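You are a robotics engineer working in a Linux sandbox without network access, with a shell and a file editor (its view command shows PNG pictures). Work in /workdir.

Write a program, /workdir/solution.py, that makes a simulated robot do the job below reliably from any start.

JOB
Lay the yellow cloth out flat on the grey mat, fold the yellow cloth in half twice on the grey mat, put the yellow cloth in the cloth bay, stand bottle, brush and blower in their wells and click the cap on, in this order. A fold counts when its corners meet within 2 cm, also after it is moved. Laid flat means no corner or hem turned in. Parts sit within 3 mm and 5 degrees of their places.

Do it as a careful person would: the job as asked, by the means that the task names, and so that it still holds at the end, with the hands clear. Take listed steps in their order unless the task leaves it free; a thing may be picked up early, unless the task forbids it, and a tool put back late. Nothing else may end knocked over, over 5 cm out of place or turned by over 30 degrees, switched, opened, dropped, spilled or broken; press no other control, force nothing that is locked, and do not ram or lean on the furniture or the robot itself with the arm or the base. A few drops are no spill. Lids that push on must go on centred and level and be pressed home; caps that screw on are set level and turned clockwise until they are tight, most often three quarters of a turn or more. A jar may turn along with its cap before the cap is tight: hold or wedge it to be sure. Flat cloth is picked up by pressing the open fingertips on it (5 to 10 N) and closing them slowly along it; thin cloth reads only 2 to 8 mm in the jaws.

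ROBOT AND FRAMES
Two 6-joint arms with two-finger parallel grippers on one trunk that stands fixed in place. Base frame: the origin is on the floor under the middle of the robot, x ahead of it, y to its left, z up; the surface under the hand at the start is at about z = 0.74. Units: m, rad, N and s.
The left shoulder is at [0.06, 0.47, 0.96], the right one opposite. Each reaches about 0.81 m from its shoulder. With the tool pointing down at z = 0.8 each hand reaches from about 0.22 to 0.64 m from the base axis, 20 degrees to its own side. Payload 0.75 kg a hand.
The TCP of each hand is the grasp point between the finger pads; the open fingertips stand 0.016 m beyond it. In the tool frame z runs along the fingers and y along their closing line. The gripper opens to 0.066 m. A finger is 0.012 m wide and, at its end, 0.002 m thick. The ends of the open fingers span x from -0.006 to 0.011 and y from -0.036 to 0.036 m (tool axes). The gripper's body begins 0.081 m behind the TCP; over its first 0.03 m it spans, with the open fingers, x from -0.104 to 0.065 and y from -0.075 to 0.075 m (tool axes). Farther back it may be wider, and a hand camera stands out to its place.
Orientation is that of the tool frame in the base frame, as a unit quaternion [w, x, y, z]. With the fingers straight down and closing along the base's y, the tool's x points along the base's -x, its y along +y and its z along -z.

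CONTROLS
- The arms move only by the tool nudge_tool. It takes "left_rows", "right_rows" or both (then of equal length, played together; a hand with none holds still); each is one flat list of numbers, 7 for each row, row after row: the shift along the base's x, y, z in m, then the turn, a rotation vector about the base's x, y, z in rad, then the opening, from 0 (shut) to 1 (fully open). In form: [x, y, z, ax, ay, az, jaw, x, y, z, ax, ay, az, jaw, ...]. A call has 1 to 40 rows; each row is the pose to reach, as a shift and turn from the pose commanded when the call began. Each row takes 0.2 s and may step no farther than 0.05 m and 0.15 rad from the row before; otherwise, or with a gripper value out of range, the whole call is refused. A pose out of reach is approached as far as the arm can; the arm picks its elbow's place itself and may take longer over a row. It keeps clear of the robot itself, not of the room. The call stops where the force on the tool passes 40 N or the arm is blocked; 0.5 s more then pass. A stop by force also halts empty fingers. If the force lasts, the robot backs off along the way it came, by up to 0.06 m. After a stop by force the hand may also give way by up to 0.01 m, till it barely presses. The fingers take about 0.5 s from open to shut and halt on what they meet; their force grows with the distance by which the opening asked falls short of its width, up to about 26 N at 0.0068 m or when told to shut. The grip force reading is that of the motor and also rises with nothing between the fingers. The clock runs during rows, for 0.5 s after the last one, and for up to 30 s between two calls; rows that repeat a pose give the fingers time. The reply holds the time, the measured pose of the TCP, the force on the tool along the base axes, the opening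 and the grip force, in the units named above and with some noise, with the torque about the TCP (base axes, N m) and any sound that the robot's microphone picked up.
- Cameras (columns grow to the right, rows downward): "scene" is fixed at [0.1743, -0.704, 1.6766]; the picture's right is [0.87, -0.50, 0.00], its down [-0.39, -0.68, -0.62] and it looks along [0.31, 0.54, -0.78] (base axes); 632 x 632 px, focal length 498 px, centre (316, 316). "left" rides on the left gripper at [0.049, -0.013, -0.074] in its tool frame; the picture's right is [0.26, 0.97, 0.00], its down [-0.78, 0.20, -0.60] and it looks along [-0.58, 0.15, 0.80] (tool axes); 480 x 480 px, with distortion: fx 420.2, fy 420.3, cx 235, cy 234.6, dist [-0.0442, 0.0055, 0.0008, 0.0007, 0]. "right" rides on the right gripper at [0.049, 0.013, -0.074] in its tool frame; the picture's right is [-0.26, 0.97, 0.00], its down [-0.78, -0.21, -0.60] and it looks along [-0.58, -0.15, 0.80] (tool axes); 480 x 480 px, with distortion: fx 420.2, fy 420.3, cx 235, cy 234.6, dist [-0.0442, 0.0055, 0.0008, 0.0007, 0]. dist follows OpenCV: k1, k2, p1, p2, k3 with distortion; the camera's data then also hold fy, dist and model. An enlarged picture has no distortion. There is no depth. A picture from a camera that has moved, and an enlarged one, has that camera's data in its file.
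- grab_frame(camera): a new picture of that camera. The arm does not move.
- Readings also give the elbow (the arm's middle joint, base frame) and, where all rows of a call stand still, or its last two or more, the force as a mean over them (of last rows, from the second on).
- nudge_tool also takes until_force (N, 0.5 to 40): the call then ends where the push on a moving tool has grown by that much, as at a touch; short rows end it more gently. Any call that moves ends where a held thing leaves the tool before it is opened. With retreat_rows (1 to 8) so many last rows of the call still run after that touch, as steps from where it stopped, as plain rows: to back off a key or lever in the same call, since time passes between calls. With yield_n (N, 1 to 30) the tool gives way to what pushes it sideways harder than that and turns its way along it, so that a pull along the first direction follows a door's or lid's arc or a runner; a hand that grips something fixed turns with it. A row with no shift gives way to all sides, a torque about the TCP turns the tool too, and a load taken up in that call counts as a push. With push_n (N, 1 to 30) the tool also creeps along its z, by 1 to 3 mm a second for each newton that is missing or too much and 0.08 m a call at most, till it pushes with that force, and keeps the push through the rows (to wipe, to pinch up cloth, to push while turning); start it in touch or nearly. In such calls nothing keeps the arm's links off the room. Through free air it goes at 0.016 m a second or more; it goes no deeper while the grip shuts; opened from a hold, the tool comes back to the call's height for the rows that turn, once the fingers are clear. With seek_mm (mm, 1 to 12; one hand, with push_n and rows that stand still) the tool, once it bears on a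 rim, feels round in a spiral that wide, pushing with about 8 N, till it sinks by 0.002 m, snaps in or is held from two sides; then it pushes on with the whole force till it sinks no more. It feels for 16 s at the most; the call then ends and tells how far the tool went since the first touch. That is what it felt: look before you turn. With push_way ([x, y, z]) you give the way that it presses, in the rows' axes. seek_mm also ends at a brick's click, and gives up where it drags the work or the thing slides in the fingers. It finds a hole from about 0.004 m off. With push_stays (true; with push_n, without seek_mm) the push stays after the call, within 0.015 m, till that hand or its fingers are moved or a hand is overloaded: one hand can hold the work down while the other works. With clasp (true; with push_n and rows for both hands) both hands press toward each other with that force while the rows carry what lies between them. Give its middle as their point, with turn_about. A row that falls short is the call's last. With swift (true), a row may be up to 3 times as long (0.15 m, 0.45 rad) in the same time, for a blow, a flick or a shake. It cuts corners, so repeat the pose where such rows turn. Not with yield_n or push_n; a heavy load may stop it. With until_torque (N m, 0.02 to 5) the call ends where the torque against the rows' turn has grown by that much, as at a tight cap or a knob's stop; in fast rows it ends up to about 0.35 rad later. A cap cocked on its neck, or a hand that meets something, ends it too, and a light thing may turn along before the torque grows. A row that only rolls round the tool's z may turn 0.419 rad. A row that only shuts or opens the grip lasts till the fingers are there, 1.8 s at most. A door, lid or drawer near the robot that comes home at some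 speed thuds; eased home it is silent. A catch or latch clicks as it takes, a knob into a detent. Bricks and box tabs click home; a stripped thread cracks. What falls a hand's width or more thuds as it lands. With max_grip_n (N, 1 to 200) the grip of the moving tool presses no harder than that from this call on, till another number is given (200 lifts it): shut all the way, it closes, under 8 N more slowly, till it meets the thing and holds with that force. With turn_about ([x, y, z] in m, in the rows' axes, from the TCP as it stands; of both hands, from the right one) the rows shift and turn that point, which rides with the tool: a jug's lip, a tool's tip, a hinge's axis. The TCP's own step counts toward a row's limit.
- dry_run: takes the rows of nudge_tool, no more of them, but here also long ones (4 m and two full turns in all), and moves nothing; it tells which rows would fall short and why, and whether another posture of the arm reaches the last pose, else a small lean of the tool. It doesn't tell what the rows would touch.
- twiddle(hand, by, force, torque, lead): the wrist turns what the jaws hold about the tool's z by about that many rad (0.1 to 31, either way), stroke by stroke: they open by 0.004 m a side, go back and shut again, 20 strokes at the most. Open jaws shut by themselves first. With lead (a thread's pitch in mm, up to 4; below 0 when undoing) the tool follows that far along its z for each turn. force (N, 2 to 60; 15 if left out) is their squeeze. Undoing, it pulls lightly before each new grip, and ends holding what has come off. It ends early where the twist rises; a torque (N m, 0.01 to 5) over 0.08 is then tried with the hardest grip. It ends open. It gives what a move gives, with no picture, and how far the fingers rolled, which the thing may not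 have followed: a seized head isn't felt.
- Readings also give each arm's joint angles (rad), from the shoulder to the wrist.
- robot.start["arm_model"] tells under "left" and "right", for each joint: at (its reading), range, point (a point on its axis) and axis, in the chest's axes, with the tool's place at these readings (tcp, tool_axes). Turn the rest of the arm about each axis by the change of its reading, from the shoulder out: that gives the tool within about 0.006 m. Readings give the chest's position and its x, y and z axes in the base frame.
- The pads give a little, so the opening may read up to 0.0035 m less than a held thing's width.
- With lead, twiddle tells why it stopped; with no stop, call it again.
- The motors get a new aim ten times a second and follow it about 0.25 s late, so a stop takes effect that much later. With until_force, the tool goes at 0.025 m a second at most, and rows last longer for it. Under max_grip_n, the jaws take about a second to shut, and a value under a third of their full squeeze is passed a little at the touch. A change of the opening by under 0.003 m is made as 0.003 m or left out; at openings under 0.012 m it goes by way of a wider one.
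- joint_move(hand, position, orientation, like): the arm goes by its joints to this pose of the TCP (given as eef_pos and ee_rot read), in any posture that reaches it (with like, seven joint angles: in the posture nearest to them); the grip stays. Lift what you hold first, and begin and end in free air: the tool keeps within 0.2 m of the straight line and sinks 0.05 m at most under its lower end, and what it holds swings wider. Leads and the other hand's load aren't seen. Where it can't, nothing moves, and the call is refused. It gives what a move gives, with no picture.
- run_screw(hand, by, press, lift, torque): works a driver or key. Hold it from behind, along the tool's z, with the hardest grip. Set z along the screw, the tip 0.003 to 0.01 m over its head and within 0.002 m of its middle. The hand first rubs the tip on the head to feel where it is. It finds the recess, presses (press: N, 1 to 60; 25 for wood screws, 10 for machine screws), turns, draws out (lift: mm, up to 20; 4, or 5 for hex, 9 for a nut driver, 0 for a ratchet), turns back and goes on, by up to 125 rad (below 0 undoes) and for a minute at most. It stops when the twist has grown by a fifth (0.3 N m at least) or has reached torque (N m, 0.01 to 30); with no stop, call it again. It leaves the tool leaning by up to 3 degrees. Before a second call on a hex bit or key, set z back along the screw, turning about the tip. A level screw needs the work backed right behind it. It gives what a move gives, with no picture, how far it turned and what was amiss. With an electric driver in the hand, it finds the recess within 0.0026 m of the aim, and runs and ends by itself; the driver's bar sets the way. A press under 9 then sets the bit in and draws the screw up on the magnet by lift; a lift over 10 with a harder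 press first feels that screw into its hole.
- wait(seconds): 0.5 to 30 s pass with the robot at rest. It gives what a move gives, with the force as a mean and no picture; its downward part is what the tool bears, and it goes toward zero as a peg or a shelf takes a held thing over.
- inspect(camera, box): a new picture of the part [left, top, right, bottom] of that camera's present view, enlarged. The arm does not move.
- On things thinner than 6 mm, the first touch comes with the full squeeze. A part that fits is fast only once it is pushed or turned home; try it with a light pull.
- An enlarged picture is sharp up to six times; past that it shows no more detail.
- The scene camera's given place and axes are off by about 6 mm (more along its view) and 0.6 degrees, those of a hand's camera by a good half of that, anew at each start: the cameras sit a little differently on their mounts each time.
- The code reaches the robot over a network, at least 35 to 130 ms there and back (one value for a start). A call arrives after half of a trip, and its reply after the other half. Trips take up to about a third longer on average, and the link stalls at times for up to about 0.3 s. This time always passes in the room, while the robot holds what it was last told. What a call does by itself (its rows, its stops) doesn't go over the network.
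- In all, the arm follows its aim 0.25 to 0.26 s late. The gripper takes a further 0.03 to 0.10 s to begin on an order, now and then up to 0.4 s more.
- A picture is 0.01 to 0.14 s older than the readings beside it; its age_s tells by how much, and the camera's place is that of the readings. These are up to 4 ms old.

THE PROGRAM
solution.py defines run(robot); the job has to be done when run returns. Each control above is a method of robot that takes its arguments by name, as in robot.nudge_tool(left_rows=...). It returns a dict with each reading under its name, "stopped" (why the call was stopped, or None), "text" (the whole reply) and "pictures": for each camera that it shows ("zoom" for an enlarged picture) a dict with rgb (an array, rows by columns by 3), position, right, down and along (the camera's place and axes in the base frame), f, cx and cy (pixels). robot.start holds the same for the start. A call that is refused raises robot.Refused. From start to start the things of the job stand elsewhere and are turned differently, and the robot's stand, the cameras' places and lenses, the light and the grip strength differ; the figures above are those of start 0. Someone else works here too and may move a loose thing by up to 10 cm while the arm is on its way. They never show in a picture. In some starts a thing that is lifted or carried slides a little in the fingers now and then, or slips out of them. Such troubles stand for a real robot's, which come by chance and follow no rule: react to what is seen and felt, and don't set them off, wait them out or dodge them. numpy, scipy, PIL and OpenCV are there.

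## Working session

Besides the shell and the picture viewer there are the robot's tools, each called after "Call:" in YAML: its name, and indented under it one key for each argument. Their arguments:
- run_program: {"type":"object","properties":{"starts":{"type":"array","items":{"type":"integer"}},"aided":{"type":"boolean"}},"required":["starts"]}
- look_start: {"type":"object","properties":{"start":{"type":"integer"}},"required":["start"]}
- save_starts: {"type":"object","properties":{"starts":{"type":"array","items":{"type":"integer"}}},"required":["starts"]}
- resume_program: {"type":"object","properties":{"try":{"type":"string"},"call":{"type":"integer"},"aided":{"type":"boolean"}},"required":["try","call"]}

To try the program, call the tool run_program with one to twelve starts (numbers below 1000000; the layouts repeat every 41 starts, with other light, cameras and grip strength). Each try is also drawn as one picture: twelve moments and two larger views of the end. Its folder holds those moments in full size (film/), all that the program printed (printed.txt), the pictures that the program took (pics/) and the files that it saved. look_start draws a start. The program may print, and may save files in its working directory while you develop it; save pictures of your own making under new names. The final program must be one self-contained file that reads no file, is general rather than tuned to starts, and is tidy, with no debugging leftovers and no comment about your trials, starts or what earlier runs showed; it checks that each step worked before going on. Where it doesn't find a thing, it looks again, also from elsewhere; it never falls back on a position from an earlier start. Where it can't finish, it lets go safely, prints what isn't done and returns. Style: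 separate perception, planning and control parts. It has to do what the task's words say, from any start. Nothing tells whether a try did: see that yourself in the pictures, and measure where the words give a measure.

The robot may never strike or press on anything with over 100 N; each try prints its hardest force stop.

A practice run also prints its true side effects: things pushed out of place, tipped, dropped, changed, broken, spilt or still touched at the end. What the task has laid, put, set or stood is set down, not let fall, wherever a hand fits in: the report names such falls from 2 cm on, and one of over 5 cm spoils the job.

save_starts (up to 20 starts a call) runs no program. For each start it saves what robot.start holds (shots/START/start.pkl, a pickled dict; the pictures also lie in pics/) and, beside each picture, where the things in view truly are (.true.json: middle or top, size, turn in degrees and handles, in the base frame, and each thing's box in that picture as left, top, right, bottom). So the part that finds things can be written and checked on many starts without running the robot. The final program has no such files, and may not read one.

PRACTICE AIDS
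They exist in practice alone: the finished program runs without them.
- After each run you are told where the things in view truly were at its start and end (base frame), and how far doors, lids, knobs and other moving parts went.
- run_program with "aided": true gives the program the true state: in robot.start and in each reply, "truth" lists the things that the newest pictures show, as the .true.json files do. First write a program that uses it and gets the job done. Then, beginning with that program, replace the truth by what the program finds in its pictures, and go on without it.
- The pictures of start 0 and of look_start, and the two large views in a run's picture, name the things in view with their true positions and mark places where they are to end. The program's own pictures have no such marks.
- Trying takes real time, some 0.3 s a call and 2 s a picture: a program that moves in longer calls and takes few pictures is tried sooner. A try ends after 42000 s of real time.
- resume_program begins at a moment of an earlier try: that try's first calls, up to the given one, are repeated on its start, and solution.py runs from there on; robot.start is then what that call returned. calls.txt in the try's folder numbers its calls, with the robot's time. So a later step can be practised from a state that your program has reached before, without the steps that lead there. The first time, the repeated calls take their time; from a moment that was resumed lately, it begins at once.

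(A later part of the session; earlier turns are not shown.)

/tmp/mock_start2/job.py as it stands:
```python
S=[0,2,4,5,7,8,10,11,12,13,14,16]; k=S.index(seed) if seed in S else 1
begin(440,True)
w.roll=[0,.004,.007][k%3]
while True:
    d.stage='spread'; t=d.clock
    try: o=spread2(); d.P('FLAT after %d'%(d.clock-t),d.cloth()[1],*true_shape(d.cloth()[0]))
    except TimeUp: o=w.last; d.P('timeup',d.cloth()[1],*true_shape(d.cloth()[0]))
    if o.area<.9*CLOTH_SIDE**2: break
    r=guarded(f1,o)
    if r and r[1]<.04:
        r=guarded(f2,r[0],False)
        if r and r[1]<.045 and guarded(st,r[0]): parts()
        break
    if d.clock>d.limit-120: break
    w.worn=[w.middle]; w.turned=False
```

```bash
cd /workdir; cat src/l_plan_parts.py src/o_parts.py
```

```text
# ======================================================================================================
# Planning: moving the parts
# ======================================================================================================
# How far from its foot a part is gripped: from straight over its top, and from the side.
GRIP_HEIGHTS = {"bottle": (0.034, 0.042), "brush": (0.03, 0.036), "blower": (0.03, 0.03), "cap": (0.008, 0.015)}
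# How far over its seat a part meets the rim of its well, and the cap the bottle's collar.
RIM_HEIGHTS = {"bottle": 0.024, "brush": 0.024, "blower": 0.024, "cap": 0.012}
LIFT = 0.038  # from where a part is let down
CARRY = 0.072  # how high it travels: clear of the case even if it slides down in the fingers
SPINS = np.arange(0, 2 * np.pi, np.pi / 12)


class Grip:
    """The right hand's fingers on both sides of a part. They point to its foot, but for `pitch` from the direction `side`."""

    def __init__(self, part, side, pitch, flip=1):
        along, across = -np.cos(pitch) * part.axis - np.sin(pitch) * side, flip * np.cross(part.axis, side)
        turn = np.column_stack([np.cross(across, along), across, along])
        self.part, self.side, self.pitch, self.flip = part, side, pitch, flip
        self.opening = 2 * part.radius + 0.016
        point = part.pose([0, 0, GRIP_HEIGHTS[part.name][pitch > 0]])
        room_below = point[2] - part.bottom - 0.0015 - np.abs(turn[2, :2]) @ [0.0055, self.opening / 2]
        self.depth = min(0.018, room_below / -along[2]) if pitch > 0 else 0.0  # of the fingertips beyond the part's axis
        self.pose = Pose(point + self.depth * along - turn @ TIP, turn)
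        self.reach = 0.055 if pitch > 0 else part.length - GRIP_HEIGHTS[part.name][0] + 0.015  # from where it is approached

    def backed(self, pose):
        return pose.shifted(-self.reach * pose.r[:, 2])

    def on(self, part):
        """The same grip on the part as it is now seen."""
        return Grip(part, unit(self.side - (self.side @ part.axis) * part.axis), self.pitch, self.flip)

    def cost(self, room, pose, joints):
        """How awkward it is to take hold or to let go with the tool there; None if it cannot be done."""
        skip = (self.part.name,)
        q = room.admits("right", pose, self.opening, 0.002, joints, skip=skip)
        if q is None or any(room.admits("right", other, self.opening, 0.003, joints, skip=skip) is None
                            for other in (self.backed(pose), pose.towards(self.backed(pose), 0.5), pose.shifted(CARRY * UP))):
            return None
        tight = max(0, 1 - room.clearance("right", q, self.opening, skip) / 0.012)
        return 2 * tight + 0.15 * abs(q[3]) + 0.1 * abs(q[5]) + 2 * max(0, abs(q[5]) - 2.3, abs(q[3]) - 2.0) + 2 * max(0, 0.6 - q[4])


def grips_on(part, attitude):
    """The grips with which a part can be brought to stand ("up") or to lie ("down")."""
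    if part.upright:
        return [Grip(part, heading(spin), 0.0) for spin in SPINS]
    if part.lying:
        sides = [rot_exp(roll * part.axis) @ unit(UP - part.axis[2] * part.axis) for roll in (0, 0.15, -0.15, 0.3, -0.3)]
        pitches = (0.8, 0.65, 0.95) if attitude == "up" else (1.57, 1.3, 1.85, 2.1)
        return [grip for how in product(sides, pitches, (1, -1)) for grip in [Grip(part, *how)] if grip.depth > 0.005]
    return [Grip(part, heading(spin), 2.35, flip) for spin in SPINS[::2] for flip in (1, -1)] if attitude == "down" else []


def aligned(tool, held, place):
    """The tool's pose, turned as little as can be, that brings a part held at `held` (tool frame) to a place."""
    now = tool @ held
    swing = np.cross(now.r[:, 2], place.axis)
    turn = rot_exp(unit(swing) * np.arctan2(norm(swing), now.r[:, 2] @ place.axis)) @ now.r
    return Pose(place.pose.p, turn) @ held.inv()


def plan_move(room, joints, part, places):
    """The best grip, and the place (the first that will do) with the tool's pose there; or None."""
    grips = grips_on(part, "up" if places[0].upright else "down") if places else []
    grips = [(cost + abs(grip.pitch - grips[0].pitch) + 4 * abs(grip.pose.r[2, 1]), grip)
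             for grip in grips for cost in [grip.cost(room, grip.pose, joints)] if cost is not None]
    for place in places:
        options = []
        for cost, grip in sorted(grips, key=lambda option: option[0])[:1 if part.upright else 3]:
            for side in map(heading, SPINS) if place.upright else [UP]:
                turn = Grip(place, side, grip.pitch, grip.flip).pose.r
                pose = Pose(place.pose.p - turn @ grip.pose.inv()(part.pose.p), turn)
                more = grip.cost(room, pose, joints)
                if more is not None:
                    options.append((cost + more + 0.1 * grip.pose.gap(pose)[1], grip, place, pose))
        if options:
            return min(options, key=lambda option: option[0])[1:]
    return None


def in_the_way(room, part):
    """Whether a part is where the cloth, or a hand that holds it, has to go."""
    points = part.pose(part.hull())
    margin = 0.08 if points[:, 2].max() > TABLE + 0.05 else 0.015
    return bool(box_distance(room.calibration.mat.inv()(points), (-MAT_HALF, MAT_HALF) * 2, 1.0).min() < margin
                or box_distance(room.case.inv()(points), (-0.1, 0.16, -0.1, 0.2), 1.0).min() < 0)


def parking_places(room, part, sights, yaws=(None,)):
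    """Bare places beside the case for a part to stand at, or to lie at with these bearings; the best first."""
    case, options = room.case, []
    spots = [(-0.143, y) for y in np.arange(-0.105, 0.05, 0.015)] if yaws == (None,) else []
    for x, y in spots + list(product(np.arange(-0.16, 0.0, 0.025), (-0.175, -0.2, -0.225))):
        for yaw in yaws:
            place = Part.resting(part.name, case, case([x, y, 0]), yaw)
            points = place.pose(place.hull())
            gap = min([other.distance(points).min() for other in room.parts.values() if other.name != part.name] + [0.05])
            on_board = place.bottom > TABLE + 0.004
            ground = at_height(np.vstack([points, circle(*place.middle[:2], 0.025, 0, 12)[:0 if on_board else 12]]), place.bottom)
            if (gap > 0.02 and not in_the_way(room, place) and is_bare(sights, ground)
                    and (on_board or box_distance(case.inv()(points), BOARD_BOX, 1.0).min() > 0.008)):
                options.append((0.3 * norm(place.middle - part.middle) - 3 * gap + max(0, x + 0.11) + 2 * max(0, 0.3 - place.middle[0]), place))
    return [place for _, place in sorted(options, key=lambda option: option[0])]


def seat_of(room, name):
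    """The part as it sits when the job is done."""
    x, y, _ = WELLS["bottle" if name == "cap" else name]
    return Part(name, Pose(room.case([x, y, BAY_FLOOR + (CAP_SEAT if name == "cap" else 0)]), np.eye(3)))
# ======================================================================================================
# Control: the parts
# ======================================================================================================
class PartWork:
    """Finds the parts, moves them out of the cloth's way, and seats them; all with the right hand."""
    SQUEEZE = {"bottle": 16, "brush": 14, "blower": 7, "cap": 14}
    # Where a missing part is looked for: x and y in the case's frame, and the swing of the view.
    SEARCH = [(-0.13, -0.12, -0.9), (-0.13, 0.1, 0.9), (-0.14, 0.0, 0.0), (0.05, 0.0, 0.0), (0.0, 0.25, 0.3), (0.0, -0.22, -0.3),
              (0.2, 0.0, 0.0), (-0.1, 0.4, 0.5)]

    def __init__(self, rig, views):
        self.rig, self.room, self.calibration = rig, rig.room, rig.calibration
        self.held = None  # the pose of the part in the hand, in the tool's frame
        self.seated = []
        self.heard_before = 0  # how many sounds had been heard before a part was last taken
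        self.overview = [Sight(view, self.calibration) for view in views if view.camera == "right"][:4]
        for name in ("blower", "bottle", "brush", "cap"):
            part = locate_part(name, self.overview, self.room)
            if part is not None:
                self.room.parts[name] = part
                for sight in self.overview:
                    sight.hide(part)

    # ------------------------------------------------------------------------------------------ looking
    def sights(self, views, name):
        return [Sight(view, self.calibration, [part for part in self.room.parts.values() if part.name != name]) for view in views]

    def look_at(self, name, target, distance, **how):
        return self.sights(self.rig.sight({"right": target}, distance, **how), name)

    def search(self, name):
        """Look for a part where it last was, then all round the case."""
        last = self.room.parts.get(name)
        looks = [(self.calibration.case([x, y, TABLE]), swing) for x, y, swing in self.SEARCH]
        for target, swing in ([] if last is None else [(at_height(last.middle, TABLE), 0.0)]) + looks:
            sights = self.look_at(name, target, 0.34, swing=swing, tilt=-0.2)
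            part = locate_part(name, sights, self.room) if sights else None
            if part is not None:
                self.room.parts[name] = part
                return part
        self.room.parts.pop(name, None)
        raise Failed(f"the {name} is not to be seen")

    def examine(self, name):
        """The part as a close look shows it; the cap's open end is told from its darkness."""
        part = self.room.parts.get(name) or self.search(name)
        for _ in range(3):
            swings = [0.0]
            if name == "cap" and part.lying:
                swings = [wrap(bearing(way * part.axis) - bearing(part.middle - SHOULDER["right"])) for way in (1, -1)]
            sights = [sight for swing in swings for sight in
                      self.look_at(name, part.middle, 0.2, swing=np.clip(swing, -2.5, 2.5), tilt=0.15 if len(swings) > 1 else -0.2)]
            seen = locate_part(name, sights, self.room, part) if sights else part
            if seen is not None and (norm(seen.middle - part.middle) < 0.03 or name != "cap"):
                self.room.parts[name] = right_way_round(sights, seen, self.room.case) if name == "cap" else seen
                return self.room.parts[name]
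            part = self.room.parts[name] = seen or self.search(name)
        raise Failed(f"the {name} does not stay in its place")

    # ------------------------------------------------------------------------------------------- moving
    def go_over(self, pose, **options):
        self.rig.travel({"right": self.rig.arm("right").joints(pose)}, hold=1, **options)

    def holds(self, part):
        give = 0.014 if part.name == "blower" else 0.004
        return 2 * part.radii[1] - give < self.rig.opening["right"] < 2 * part.radii[1] + 0.003

    def pick(self, grip):
        """Look once more from over the part, take it and lift it."""
        rig, name = self.rig, grip.part.name
        self.go_over(grip.backed(grip.pose), jaws={"right": grip.opening / JAW_SPAN})
        part = follow_part(self.sights([rig.learn("right")], name), grip.part)
        if part is None:
            raise Failed(f"the {name} is no longer there")
        self.room.parts[name], grip = part, grip.on(part)
        rig.settle({"right": grip.backed(grip.pose)}, 0.003, 1)
        near = grip.pose.shifted(-0.004 * grip.pose.r[:, 2])
        stopped = rig.glide({"right": [near]}, 0.07)
        if stopped or rig.tool("right").gap(near)[0] > 0.007:
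            rig.glide({"right": [grip.backed(grip.pose)]}, 0.07)
            raise Failed(f"something is in the way of the fingers at the {name}")
        rig.settle({"right": grip.pose}, 0.001, 2)
        rig.grip({"right": 0.0}, 1, max_grip_n=self.SQUEEZE[name])
        tool = rig.tool("right")
        held = tool.inv() @ part.pose
        planned = grip.pose.inv() @ part.pose
        self.held = Pose([held.p[0], 0.0, held.p[2]], planned.r)
        if not self.holds(part):
            self.let_go(grip)
            raise Failed(f"the grip missed the {name}")
        del self.room.parts[name]
        self.look_in_hand(part, False)
        rig.load["right"] = np.column_stack([self.held(part.hull()), np.zeros(len(part.hull()))])
        rig.glide({"right": [tool.shifted((BAY_FLOOR + CARRY - part.bottom) * UP)]}, 0.08)

    def look_in_hand(self, part, lifted=True):
        """Measure how the part sits in the fingers and, over the wells, where the case is."""
        if not self.holds(part):
            raise Failed(f"the {part.name} has slipped out")
        tool = self.rig.tool("right")
        part, (sight,) = Part(part.name, tool @ self.held), self.sights([self.rig.look("right")], part.name)
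        if self.room.pushed_case and norm(self.room.case.inv()(part.middle)[:2] - [0.128, 0]) < 0.08:
            sight.hide(part)
            self.room.pushed_case = follow_case(sight, self.room.case) or self.room.case
        self.held = tool.inv() @ held_part(sight, part, tool, lifted).pose

    def let_go(self, grip):
        rig = self.rig
        self.room.parts[grip.part.name] = Part(grip.part.name, rig.tool("right") @ self.held)
        self.held = rig.load["right"] = None
        rig.grip({"right": grip.opening / JAW_SPAN}, 2, max_grip_n=200)
        rig.withdraw(["right"], grip.reach)

    def move(self, part, places):
        """Take a part to the first of the places that the arm can; a seat is felt into."""
        rig = self.rig
        plan = plan_move(self.room, rig.joints, part, places)
        if plan is None:
            return None
        grip, place, pose = plan
        self.pick(grip)
        try:
            self.go_over(aligned(pose, self.held, place).shifted(CARRY * UP), speed=0.15)
            self.look_in_hand(part)
            rig.glide({"right": [aligned(pose, self.held, place).shifted(LIFT * UP)]}, 0.08)
            self.look_in_hand(part)
            self.lower(place, pose)
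        except Failed:
            self.set_aside(grip)
            raise
        self.let_go(grip)
        return place

    def lower(self, place, pose):
        rig = self.rig
        if place.bottom > BOARD_TOP + 0.002:
            return self.sink(place.name, pose)
        pose = aligned(pose, self.held, place)
        rig.glide({"right": [pose.shifted(0.006 * UP)]}, 0.06)
        rig.settle({"right": pose.shifted(0.004 * UP)}, 0.002, 1)
        rig.glide({"right": [pose.shifted(-0.002 * UP)]}, 0.025)

    def sink(self, name, pose):
        """Lower the held part into its well, or the cap over the nozzle; where it lands on the rim, look and try again."""
        rig, rim = self.rig, RIM_HEIGHTS[name]
        for x, y in 0.0015 * np.array([(0, 0), (0, 0), (1, 0), (-1, 0), (0, 1), (0, -1)]):
            seat = seat_of(self.room, name)
            pose = aligned(pose, self.held, seat).shifted([x, y, 0])
            rig.glide({"right": [pose.shifted((rim + 0.007) * UP)]}, 0.04)
            rig.settle({"right": pose.shifted((rim + 0.004) * UP)}, 0.0006, 3)
            rig.glide({"right": [pose.shifted((rim - 0.009) * UP)]}, 0.02)
            if rig.tool("right").p[2] < pose.p[2] + rim - 0.005:
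                rig.glide({"right": [pose.shifted(-0.002 * UP)]}, 0.03)
                self.look_in_hand(seat)
                if (rig.tool("right") @ self.held).p[2] < seat.pose.p[2] + 0.009:
                    return
            rig.glide({"right": [aligned(pose, self.held, seat).shifted(LIFT * UP)]}, 0.04)
            self.look_in_hand(seat)
        raise Failed(f"the {name} does not go in")

    def set_aside(self, grip):
        """After a failure: set what is still in the fingers down at a bare place, and let go."""
        rig, part = self.rig, grip.part
        if rig.opening["right"] > 0.003:
            tool = rig.tool("right")
            now = Part(part.name, tool @ self.held)
            rig.glide({"right": [tool.shifted(max(0.002, BAY_FLOOR + CARRY - now.bottom) * UP)]}, 0.06)
            yaws = (None,) if abs(now.axis[2]) > 0.7 else (bearing(now.axis),)
            poses = [aligned(tool, self.held, place) for place in parking_places(self.room, part, self.overview, yaws)]
            pose = next((pose for pose in poses if grip.cost(self.room, pose, rig.joints) is not None), grip.pose)
            self.go_over(pose.shifted(CARRY * UP), speed=0.15)
            rig.glide({"right": [pose.shifted(-0.002 * UP)]}, 0.05)
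            self.let_go(grip)
        else:
            self.held = rig.load["right"] = None
            rig.grip({"right": 1.0}, 1, max_grip_n=200)

    # --------------------------------------------------------------------------------------------- steps
    def park(self, part):
        """Stand a part at a bare place; if no grip allows that, lay it down so that one will."""
        yaws = tuple(bearing(self.calibration.case.r[:, 0]) + np.array([0.5, -0.5, 0.25, -0.25, 0.0]) * np.pi)
        if not (self.move(part, parking_places(self.room, part, self.overview)[:8])
                or self.move(part, parking_places(self.room, part, self.overview, yaws)[:20])):
            raise Failed(f"the {part.name} is out of reach")

    def clear_the_way(self):
        for name in PROFILES:
            for _ in range(5):
                try:
                    if not in_the_way(self.room, self.room.parts.get(name) or self.search(name)):
                        break
                    part = self.examine(name)
                    if in_the_way(self.room, part):
                        self.park(part)
                except Failed as trouble:
                    print("clearing the way:", trouble)

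    def press_cap(self, turn, push):
        """Press on the cap with the shut fingertips. Gives whether it was heard to snap home."""
        rig, top = self.rig, seat_of(self.room, "cap").pose([0, 0, PROFILES["cap"][-1][0]])
        pose = Pose(top - turn @ TIP, turn)
        if rig.tool("right").gap(pose)[0] > 0.05:
            self.go_over(pose.shifted(0.04 * UP), jaws={"right": 0.0})
        else:
            rig.glide({"right": [pose.shifted(0.03 * UP)]}, 0.08)
        rig.glide({"right": [pose.shifted(0.02 * UP)]}, 0.04, jaws={"right": 0.0}, hold=2)
        rig.settle({"right": pose.shifted(0.012 * UP)}, 0.001, 3)
        rig.glide({"right": [pose.shifted(0.001 * UP)]}, 0.02)
        if rig.tool("right").p[2] > pose.p[2] + 0.0055:  # it sits cocked, and a light touch may right it
            push = 6
        rig.grip({"right": 0.0}, 12, push_n=push, push_way=[0, 0, -1])
        rig.send({"right": [(height * UP, LEVEL, 0.0) for height in np.linspace(0.012, 0.03 + push / 1000, 5)]})
        return any("snap" in sound for sound in rig.sounds[self.heard_before:])

    def click_cap(self):
        """Press the cap until it snaps. Gives whether it is then seen on the bottle."""
        turn = self.rig.tool("right").r
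        for push in (25, 30, 30, 30):
            snapped = self.press_cap(turn, push)
            if not self.sits("cap", 0.004 if snapped else 0.012):
                return False
            if snapped:
                return True
        print("the cap was not heard to click")
        return self.sits("cap")

    def sits(self, name, within=0.004):
        """Whether a look shows the part home in its seat."""
        seat = seat_of(self.room, name)
        sights = self.look_at(name, seat.middle, 0.2, tilt=0.25)
        case = sights and follow_case(sights[0], self.room.case, 0.008)
        if case:
            self.room.pushed_case = case
        else:
            self.find_case()
        seat = seat_of(self.room, name)
        seen = fit_edges(sights, seat, SEATED_PLAY) if sights and match(sights, seat) > 0.3 else None
        return seen is not None and norm(seen.middle - seat.middle) < within

    def find_case(self):
        """Measure where the case is now; the parts in its wells go with it."""
        room = self.room
        last = room.pushed_case = room.case
        for distance, y, swing in ((0.3, 0.0, 0.0), (0.4, 0.0, -0.4), (0.4, 0.12, 0.0), (0.4, -0.12, 0.0)):
            for sight in self.look_at(None, last([0.128, y, CASE_TOP]), distance, tilt=0.0, swing=swing):
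                case = locate_case(sight, last) or follow_case(sight, last, 0.01)
                if case:
                    room.pushed_case = case
                    room.parts.update({name: seat_of(room, name) for name in self.seated})
                    return
        raise Failed("the case is not to be seen")

    def seat(self, name):
        """Bring a part to its seat, by way of standing it up if need be."""
        troubled = False
        for _ in range(8):
            try:
                if troubled:
                    self.find_case()
                part = self.examine(name)
                if not part.upright:
                    self.park(part)
                    continue
                self.heard_before = len(self.rig.sounds)
                if not self.move(part, [seat_of(self.room, name)]):
                    raise Failed(f"the {name} is out of reach")
                if self.click_cap() if name == "cap" else self.sits(name):
                    self.seated.append(name)
                    return
            except Failed as trouble:
                print(f"seating the {name}:", trouble)
                troubled = True
        raise Failed(f"the {name} is not in its place")
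```

```bash
cd /workdir; grep -n "lead" src_048/n_cloth.py src_048/l_plan_cloth.py dev/jobs_old.py runs/047_start17/job.py runs/048_start16/job.py | head -20; cat runs/047_start17/job.py; cat dev/t_reach.py; cat dev/mock.py | head -60; cat dev/sub.py; cat dev/story.py
```

```text
src_048/n_cloth.py:169:        """Holds for two corners that lead the cloth along `way`, each hand turned as its corner would have it."""
src_048/n_cloth.py:344:        points = {hand: edge + SIDE[hand] * 0.011 * sheet.across + self.lead * sheet.ahead for hand, edge in edges.items()}
src_048/l_plan_cloth.py:203:    """Strokes beside the two leading corners that draw the cloth ahead or back, until it lies squared up at `middle`."""
dev/jobs_old.py:8:    w.v1=dict(flips=(0,np.pi),jaw=(.55,.55),push=6,rows=4,wider=0,keep=0,travel=.175,trail=.45,inset=(.011,.011),lead=0.008)
dev/jobs_old.py:9:    w.v2=dict(rotate=0,flips=(0,np.pi),jaw=(1.,1.),push=8,rows=6,wider=0,keep=1,travel=.16,trail=.45,inset=(.02,.012),lead=0.003); w.v3=dict(jaw=.8,low=.05)
runs/047_start17/job.py:3:w.fullness=[1.0,1.25,1.6][k%3]; w.plough_lean=[0,.04][k//3%2]; w.lead=[-.003,0.][k%2]
runs/048_start16/job.py:3:w.fullness=1.25; w.plough_lean=.02; w.lead=-.0055; w.high=[.008,.014][k%2]; w.beyond=-.004; w.wider=-.003
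S=[1,3,6,9,15,17,21,23,25,27,33,39]; k=S.index(seed) if seed in S else 0
begin(430)
w.fullness=[1.0,1.25,1.6][k%3]; w.plough_lean=[0,.04][k//3%2]; w.lead=[-.003,0.][k%2]
d.P('cfg',w.fullness,w.plough_lean)
while True:
    d.stage='spread'; t=d.clock
    try: o=w.spread(); d.P('FLAT after %d'%(d.clock-t),d.cloth()[1],*true_shape(d.cloth()[0]))
    except TimeUp: o=w.last; d.P('timeup',d.cloth()[1],*true_shape(d.cloth()[0]))
    if o.area<.9*CLOTH_SIDE**2: break
    r=guarded(f1,o)
    if r and r[1]<.035:
        r=guarded(f2,r[0])
        if r and r[1]<.04: guarded(st,r[0]); break
    if d.clock>d.limit-120: break
    w.worn=[]
import sys,time,traceback; sys.path.insert(0,'/workdir/dev')
from mock import *
BAYS=[(.473,-.47),(.423,-.42),(.423,-.52),(.473,-.52),(.473,-.42),(.473,-.37)]
LEAF=[(.26,0,0),(.17,.01,6),(.2,.11,-19),(.185,-.1,15)]
def setup(bay,leaf):
    m=Mock(0); rig=m.rig=Rig(m); cal=rig.calibration=Calibration([bay[0]+.012,bay[1]+.35,0],[*bay,0]); room=rig.room=Room(cal); room.pushed_case=cal.case
    room.leaflet,room.leaflet_half=cal.mat@Pose([leaf[0],leaf[1],0],rot_z(np.radians(leaf[2]))),LEAFLET_HALF+.02
    w=ClothWork(rig); w.rounds=20; w.travel=.34; w.fullness=1.25; w.roll=.004; w.beyond=-.003; w.wider=-.003; w.high=.014
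    return m,rig,room,w
def rect(c,a,b,yaw=0): return c+np.array([[-a,-b,0],[a,-b,0],[a,b,0],[-a,b,0]])/2@rot_z(yaw).T
def attempt(name,f,m,w):
    t,c=m.t,time.process_time()
    try: f(); r='%s %.0f/%.1f'%(name,m.t-t,time.process_time()-c)
    except Failed as e:
        r='**%s: %s @%s**'%(name,e,[x.name for x in traceback.extract_tb(sys.exc_info()[2])[-3:]]); w.held={}; m.held={}; m.q={h:resting_joints(w.room,h) for h in HANDS}; w.rig.read(m.reply())
    return r
if __name__=='__main__':
  for bay in [BAYS[int(k)] for k in sys.argv[1]]:
    for leaf in [LEAF[int(k)] for k in sys.argv[2]]:
        m,rig,room,w=setup(bay,leaf); out=[]; S=CLOTH_SIDE
        def put(P): m.poly=P; w.middle=P.mean(0); return w.outline()
        o=put(rect(cloth_place(room,-1)-.02*AHEAD,S,S,.05)); q=Square(o)
        w.turned=False; out.append(attempt('flip',lambda:w.spread_once(o,q),m,w)); out.append(np.round(w.worn[0][:2],3))
        o=put(rect(w.middle+.01*AHEAD,S,S,.02)); q=Square(o); out.append(attempt('lay',lambda:w.spread_once(o,q),m,w))
        o=put(rect(cloth_place(room,-1)-.02*AHEAD,S,S,.05)); q=Square(o); q.lack[::16]=.03
        for c in range(4): out.append(attempt('sw%d'%c,lambda:w.sweep(q,c),m,w))
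        out.append(attempt('draw+',lambda:w.draw(o,q,draw_goal(room,q,1,.04)),m,w))
        o=put(rect(cloth_place(room,1),S,S)); q=Square(o); q.lack[::16]=.03
        for c in (1,2): out.append(attempt('sw%d'%c,lambda:w.sweep(q,c),m,w))
        miss=''
        for sk in (.03,-.03): q.skew=sk; out.append(attempt('un',lambda:w.unskew(o,q,2*sk),m,w))
        out.append(attempt('f1',lambda:w.fold_first(Sheet(o)),m,w))
        o=put(rect(strip_place(room)+.07*LEFTWARD,S,STRIP_WIDTH)); out.append(attempt('f2',lambda:w.fold_second(Sheet(o)),m,w))
        o=put(rect(strip_place(room)+.07*LEFTWARD+.078*AHEAD,.155,STRIP_WIDTH)); out.append(attempt('st',lambda:w.stow(Sheet(o)),m,w))
        print(bay,leaf,np.round([cloth_place(room,-1)[0],cloth_place(room,1)[0],strip_place(room)[0]],3),*out,'noplough',miss,flush=True)
"""kinematic stand-in for the robot: python mock.py START [file]"""
import sys,os,runpy; from copy import deepcopy; sys.path.insert(0,'/workdir/dev')
from lib import *
class Mock:
    class Refused(Exception): pass
    def __init__(s,seed):
        s.start=pickle.load(open(f'/workdir/shots/{seed}/start.pkl','rb')); V,s.T=shot(seed)
        s.start['truth']=list(s.T.values()); s.r={k:v for k,v in s.start.items() if k!='pictures'}
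        s.q=rd_joints(s.start); s.held={}; s.t=0; s.n=0
        for h in HANDS: s.r[h+'_opening']=.066
    def reply(s,pics=None):
        r=dict(s.r); r['clock']=s.t; r['stopped']=None; r['pictures']=pics or {}; r['truth']=deepcopy(list(s.T.values())); s.n+=1
        for h in HANDS:
            q=s.q[h]*[SIDE[h],1,1,SIDE[h],1,SIDE[h]]; r[h+'_joint angles']=list(np.insert(q,2,0))
        return r
    def nudge_tool(s,**k):
        n=0
        for h in HANDS:
            if h+'_rows' not in k: continue
            rows=np.array(k[h+'_rows']).reshape(-1,7); assert 1<=len(rows)<=40; assert n in (0,len(rows)); n=len(rows)
            P0=forward(h,s.q[h]); last=P0
            for row in rows:
                P=Pose(P0.p+row[:3],rot_exp(row[3:6])@P0.r); g=last.gap(P); assert g[0]<=.0505 and g[1]<=.151,('row too long',g); last=P
                q=inverse(h,P,s.q[h])
                if q is not None: s.q[h]=q
                else: print('mock: out of reach',h,P.p)
            C=s.T['yellow cloth']['own_corners']; tip=forward(h,s.q[h])(TIP)
            if rows[-1,6]<.02 and h not in s.held: s.held[h]=int(norm(np.array(C)-tip).argmin())
            if rows[-1,6]>.1: s.held.pop(h,None)
            if h in s.held: C[s.held[h]]=list(tip)
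            s.r[h+'_opening']=max(.066*rows[-1,6],.003)
        s.t+=n*.2+.5
        return s.reply()
    def wait(s,seconds): s.t+=seconds; return s.reply()
    def grab_frame(s,camera):
        p=dict(s.start['pictures'][camera]); 
        if camera!='scene':
            P=forward(camera,s.q[camera])@CAMERA_MOUNT[camera]; p.update(position=P.p,right=P.r[:,0],down=P.r[:,1],along=P.r[:,2],rgb=p['rgb']*0+90)
            v=View(camera,p,s.q,None)
            if getattr(s,"rig",None): v.pose=s.rig.calibration.camera_pose(v)
            img=np.ascontiguousarray(p['rgb']); C=np.array(s.poly if getattr(s,'poly',None) is not None else s.T['yellow cloth']['own_corners']); C=at_height(C,TABLE); C=C[np.argsort([bearing(c-C.mean(0)) for c in C])]
            pts=np.vstack([np.linspace(a,b,12) for a,b in zip(C,np.roll(C,-1,0))]); fill(img,v.project(pts),(200,170,30)); p['rgb']=img
        return s.reply({camera:p})
    def inspect(s,camera,box): return Mock.grab_frame(s,camera)
if __name__=='__main__':
    import traceback
    for seed in sys.argv[1].split(','):
        d=f'/tmp/mock_start{seed}'; os.makedirs(d,exist_ok=True); os.chdir(d); m=Mock(int(seed)); os.environ['MOCK']='1'
        print('== start',seed)
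        try: runpy.run_path(sys.argv[2] if len(sys.argv)>2 else '/workdir/solution.py')['run'](m)
        except Exception: print([(f.filename.split("/")[-1],f.lineno) for f in traceback.extract_tb(sys.exc_info()[2])[1:]],repr(sys.exc_info()[1]))
        print('sim',round(m.t),'calls',m.n)
def sub(path, *pairs):
    path=path if path.startswith('/') else '/workdir/'+path
    s=open(path).read()
    for a,b in pairs:
        assert s.count(a)==1,(path,a,s.count(a)); s=s.replace(a,b)
    open(path,'w').write(s)
def cut(path,a,b,new):
    """replace from the start of a up to (not including) b"""
    path=path if path.startswith('/') else '/workdir/'+path; s=open(path).read(); i=s.index(a); j=s.index(b,i) if b else len(s); open(path,'w').write(s[:i]+new+s[j:])
import sys,re
for a in sys.argv[1:]:
    run=a.split(':')[0].replace('_','_start'); lo,hi=[float(x) for x in (a.split(':')+['0','9999'])[1:3]] if a.count(':')==2 else (0,9999)
    print('==',a); line=''
    for l in open(f'/workdir/runs/{run}/log.txt'):
        m=re.match(r'\[(\d+) (\d+)\] +(.*)',l)
        if not m or not lo<=float(m[2])<=hi: continue
        t,s=m[2],m[3]
        if s.startswith('pinched'): line+=' pinch '+' '.join('%s%s@%s/%.1f'%(h,c,dd,float(o)*1000) for h,c,dd,o in re.findall(r"'(\w)': \((\d), (\d+), \[.*?\], ([\d.]+)\)",s))
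        elif s.startswith('stretched'): line+=' str '+s.split()[1]
        elif s.startswith('outline'):
            m2=re.match(r'outline area ([\d.]+) open ([\d.]+) sides (\[.*?\]) skew (\S+) z (\[.*?\])',s)
            line+=f'\n {t}: A{m2[1]} sk{m2[4]} z{m2[5]}'.replace(', ',',') if m2 else f'\n {t}: A'+s.split()[2]
        elif s.startswith('square'): line+=' '+re.sub(r'square support ([\d.]+) skew (\S+) corners (\[.*?\]) faults (.*)',r'sup\1 q\2 \3 \4',s).replace(', ',',').replace(': ',':')
        elif s.startswith('true corners'): line+=' T'+str([int(b) for a_,b in re.findall(r'\((-?\d+), (\d+)\)',s)]).replace(' ','')
        elif s.startswith('ACT'): line+=' => '+('lay'+(' FLIP' if "'flip': 1" in s else '' if 'flip' in s else ' (opposite)') if 'spread_once' in s else s[4:].split(' lean')[0])
        elif s.startswith(('spreading','STOP','FAILED')): line+=' !!'+s[:60]
    print(line[1:])
```

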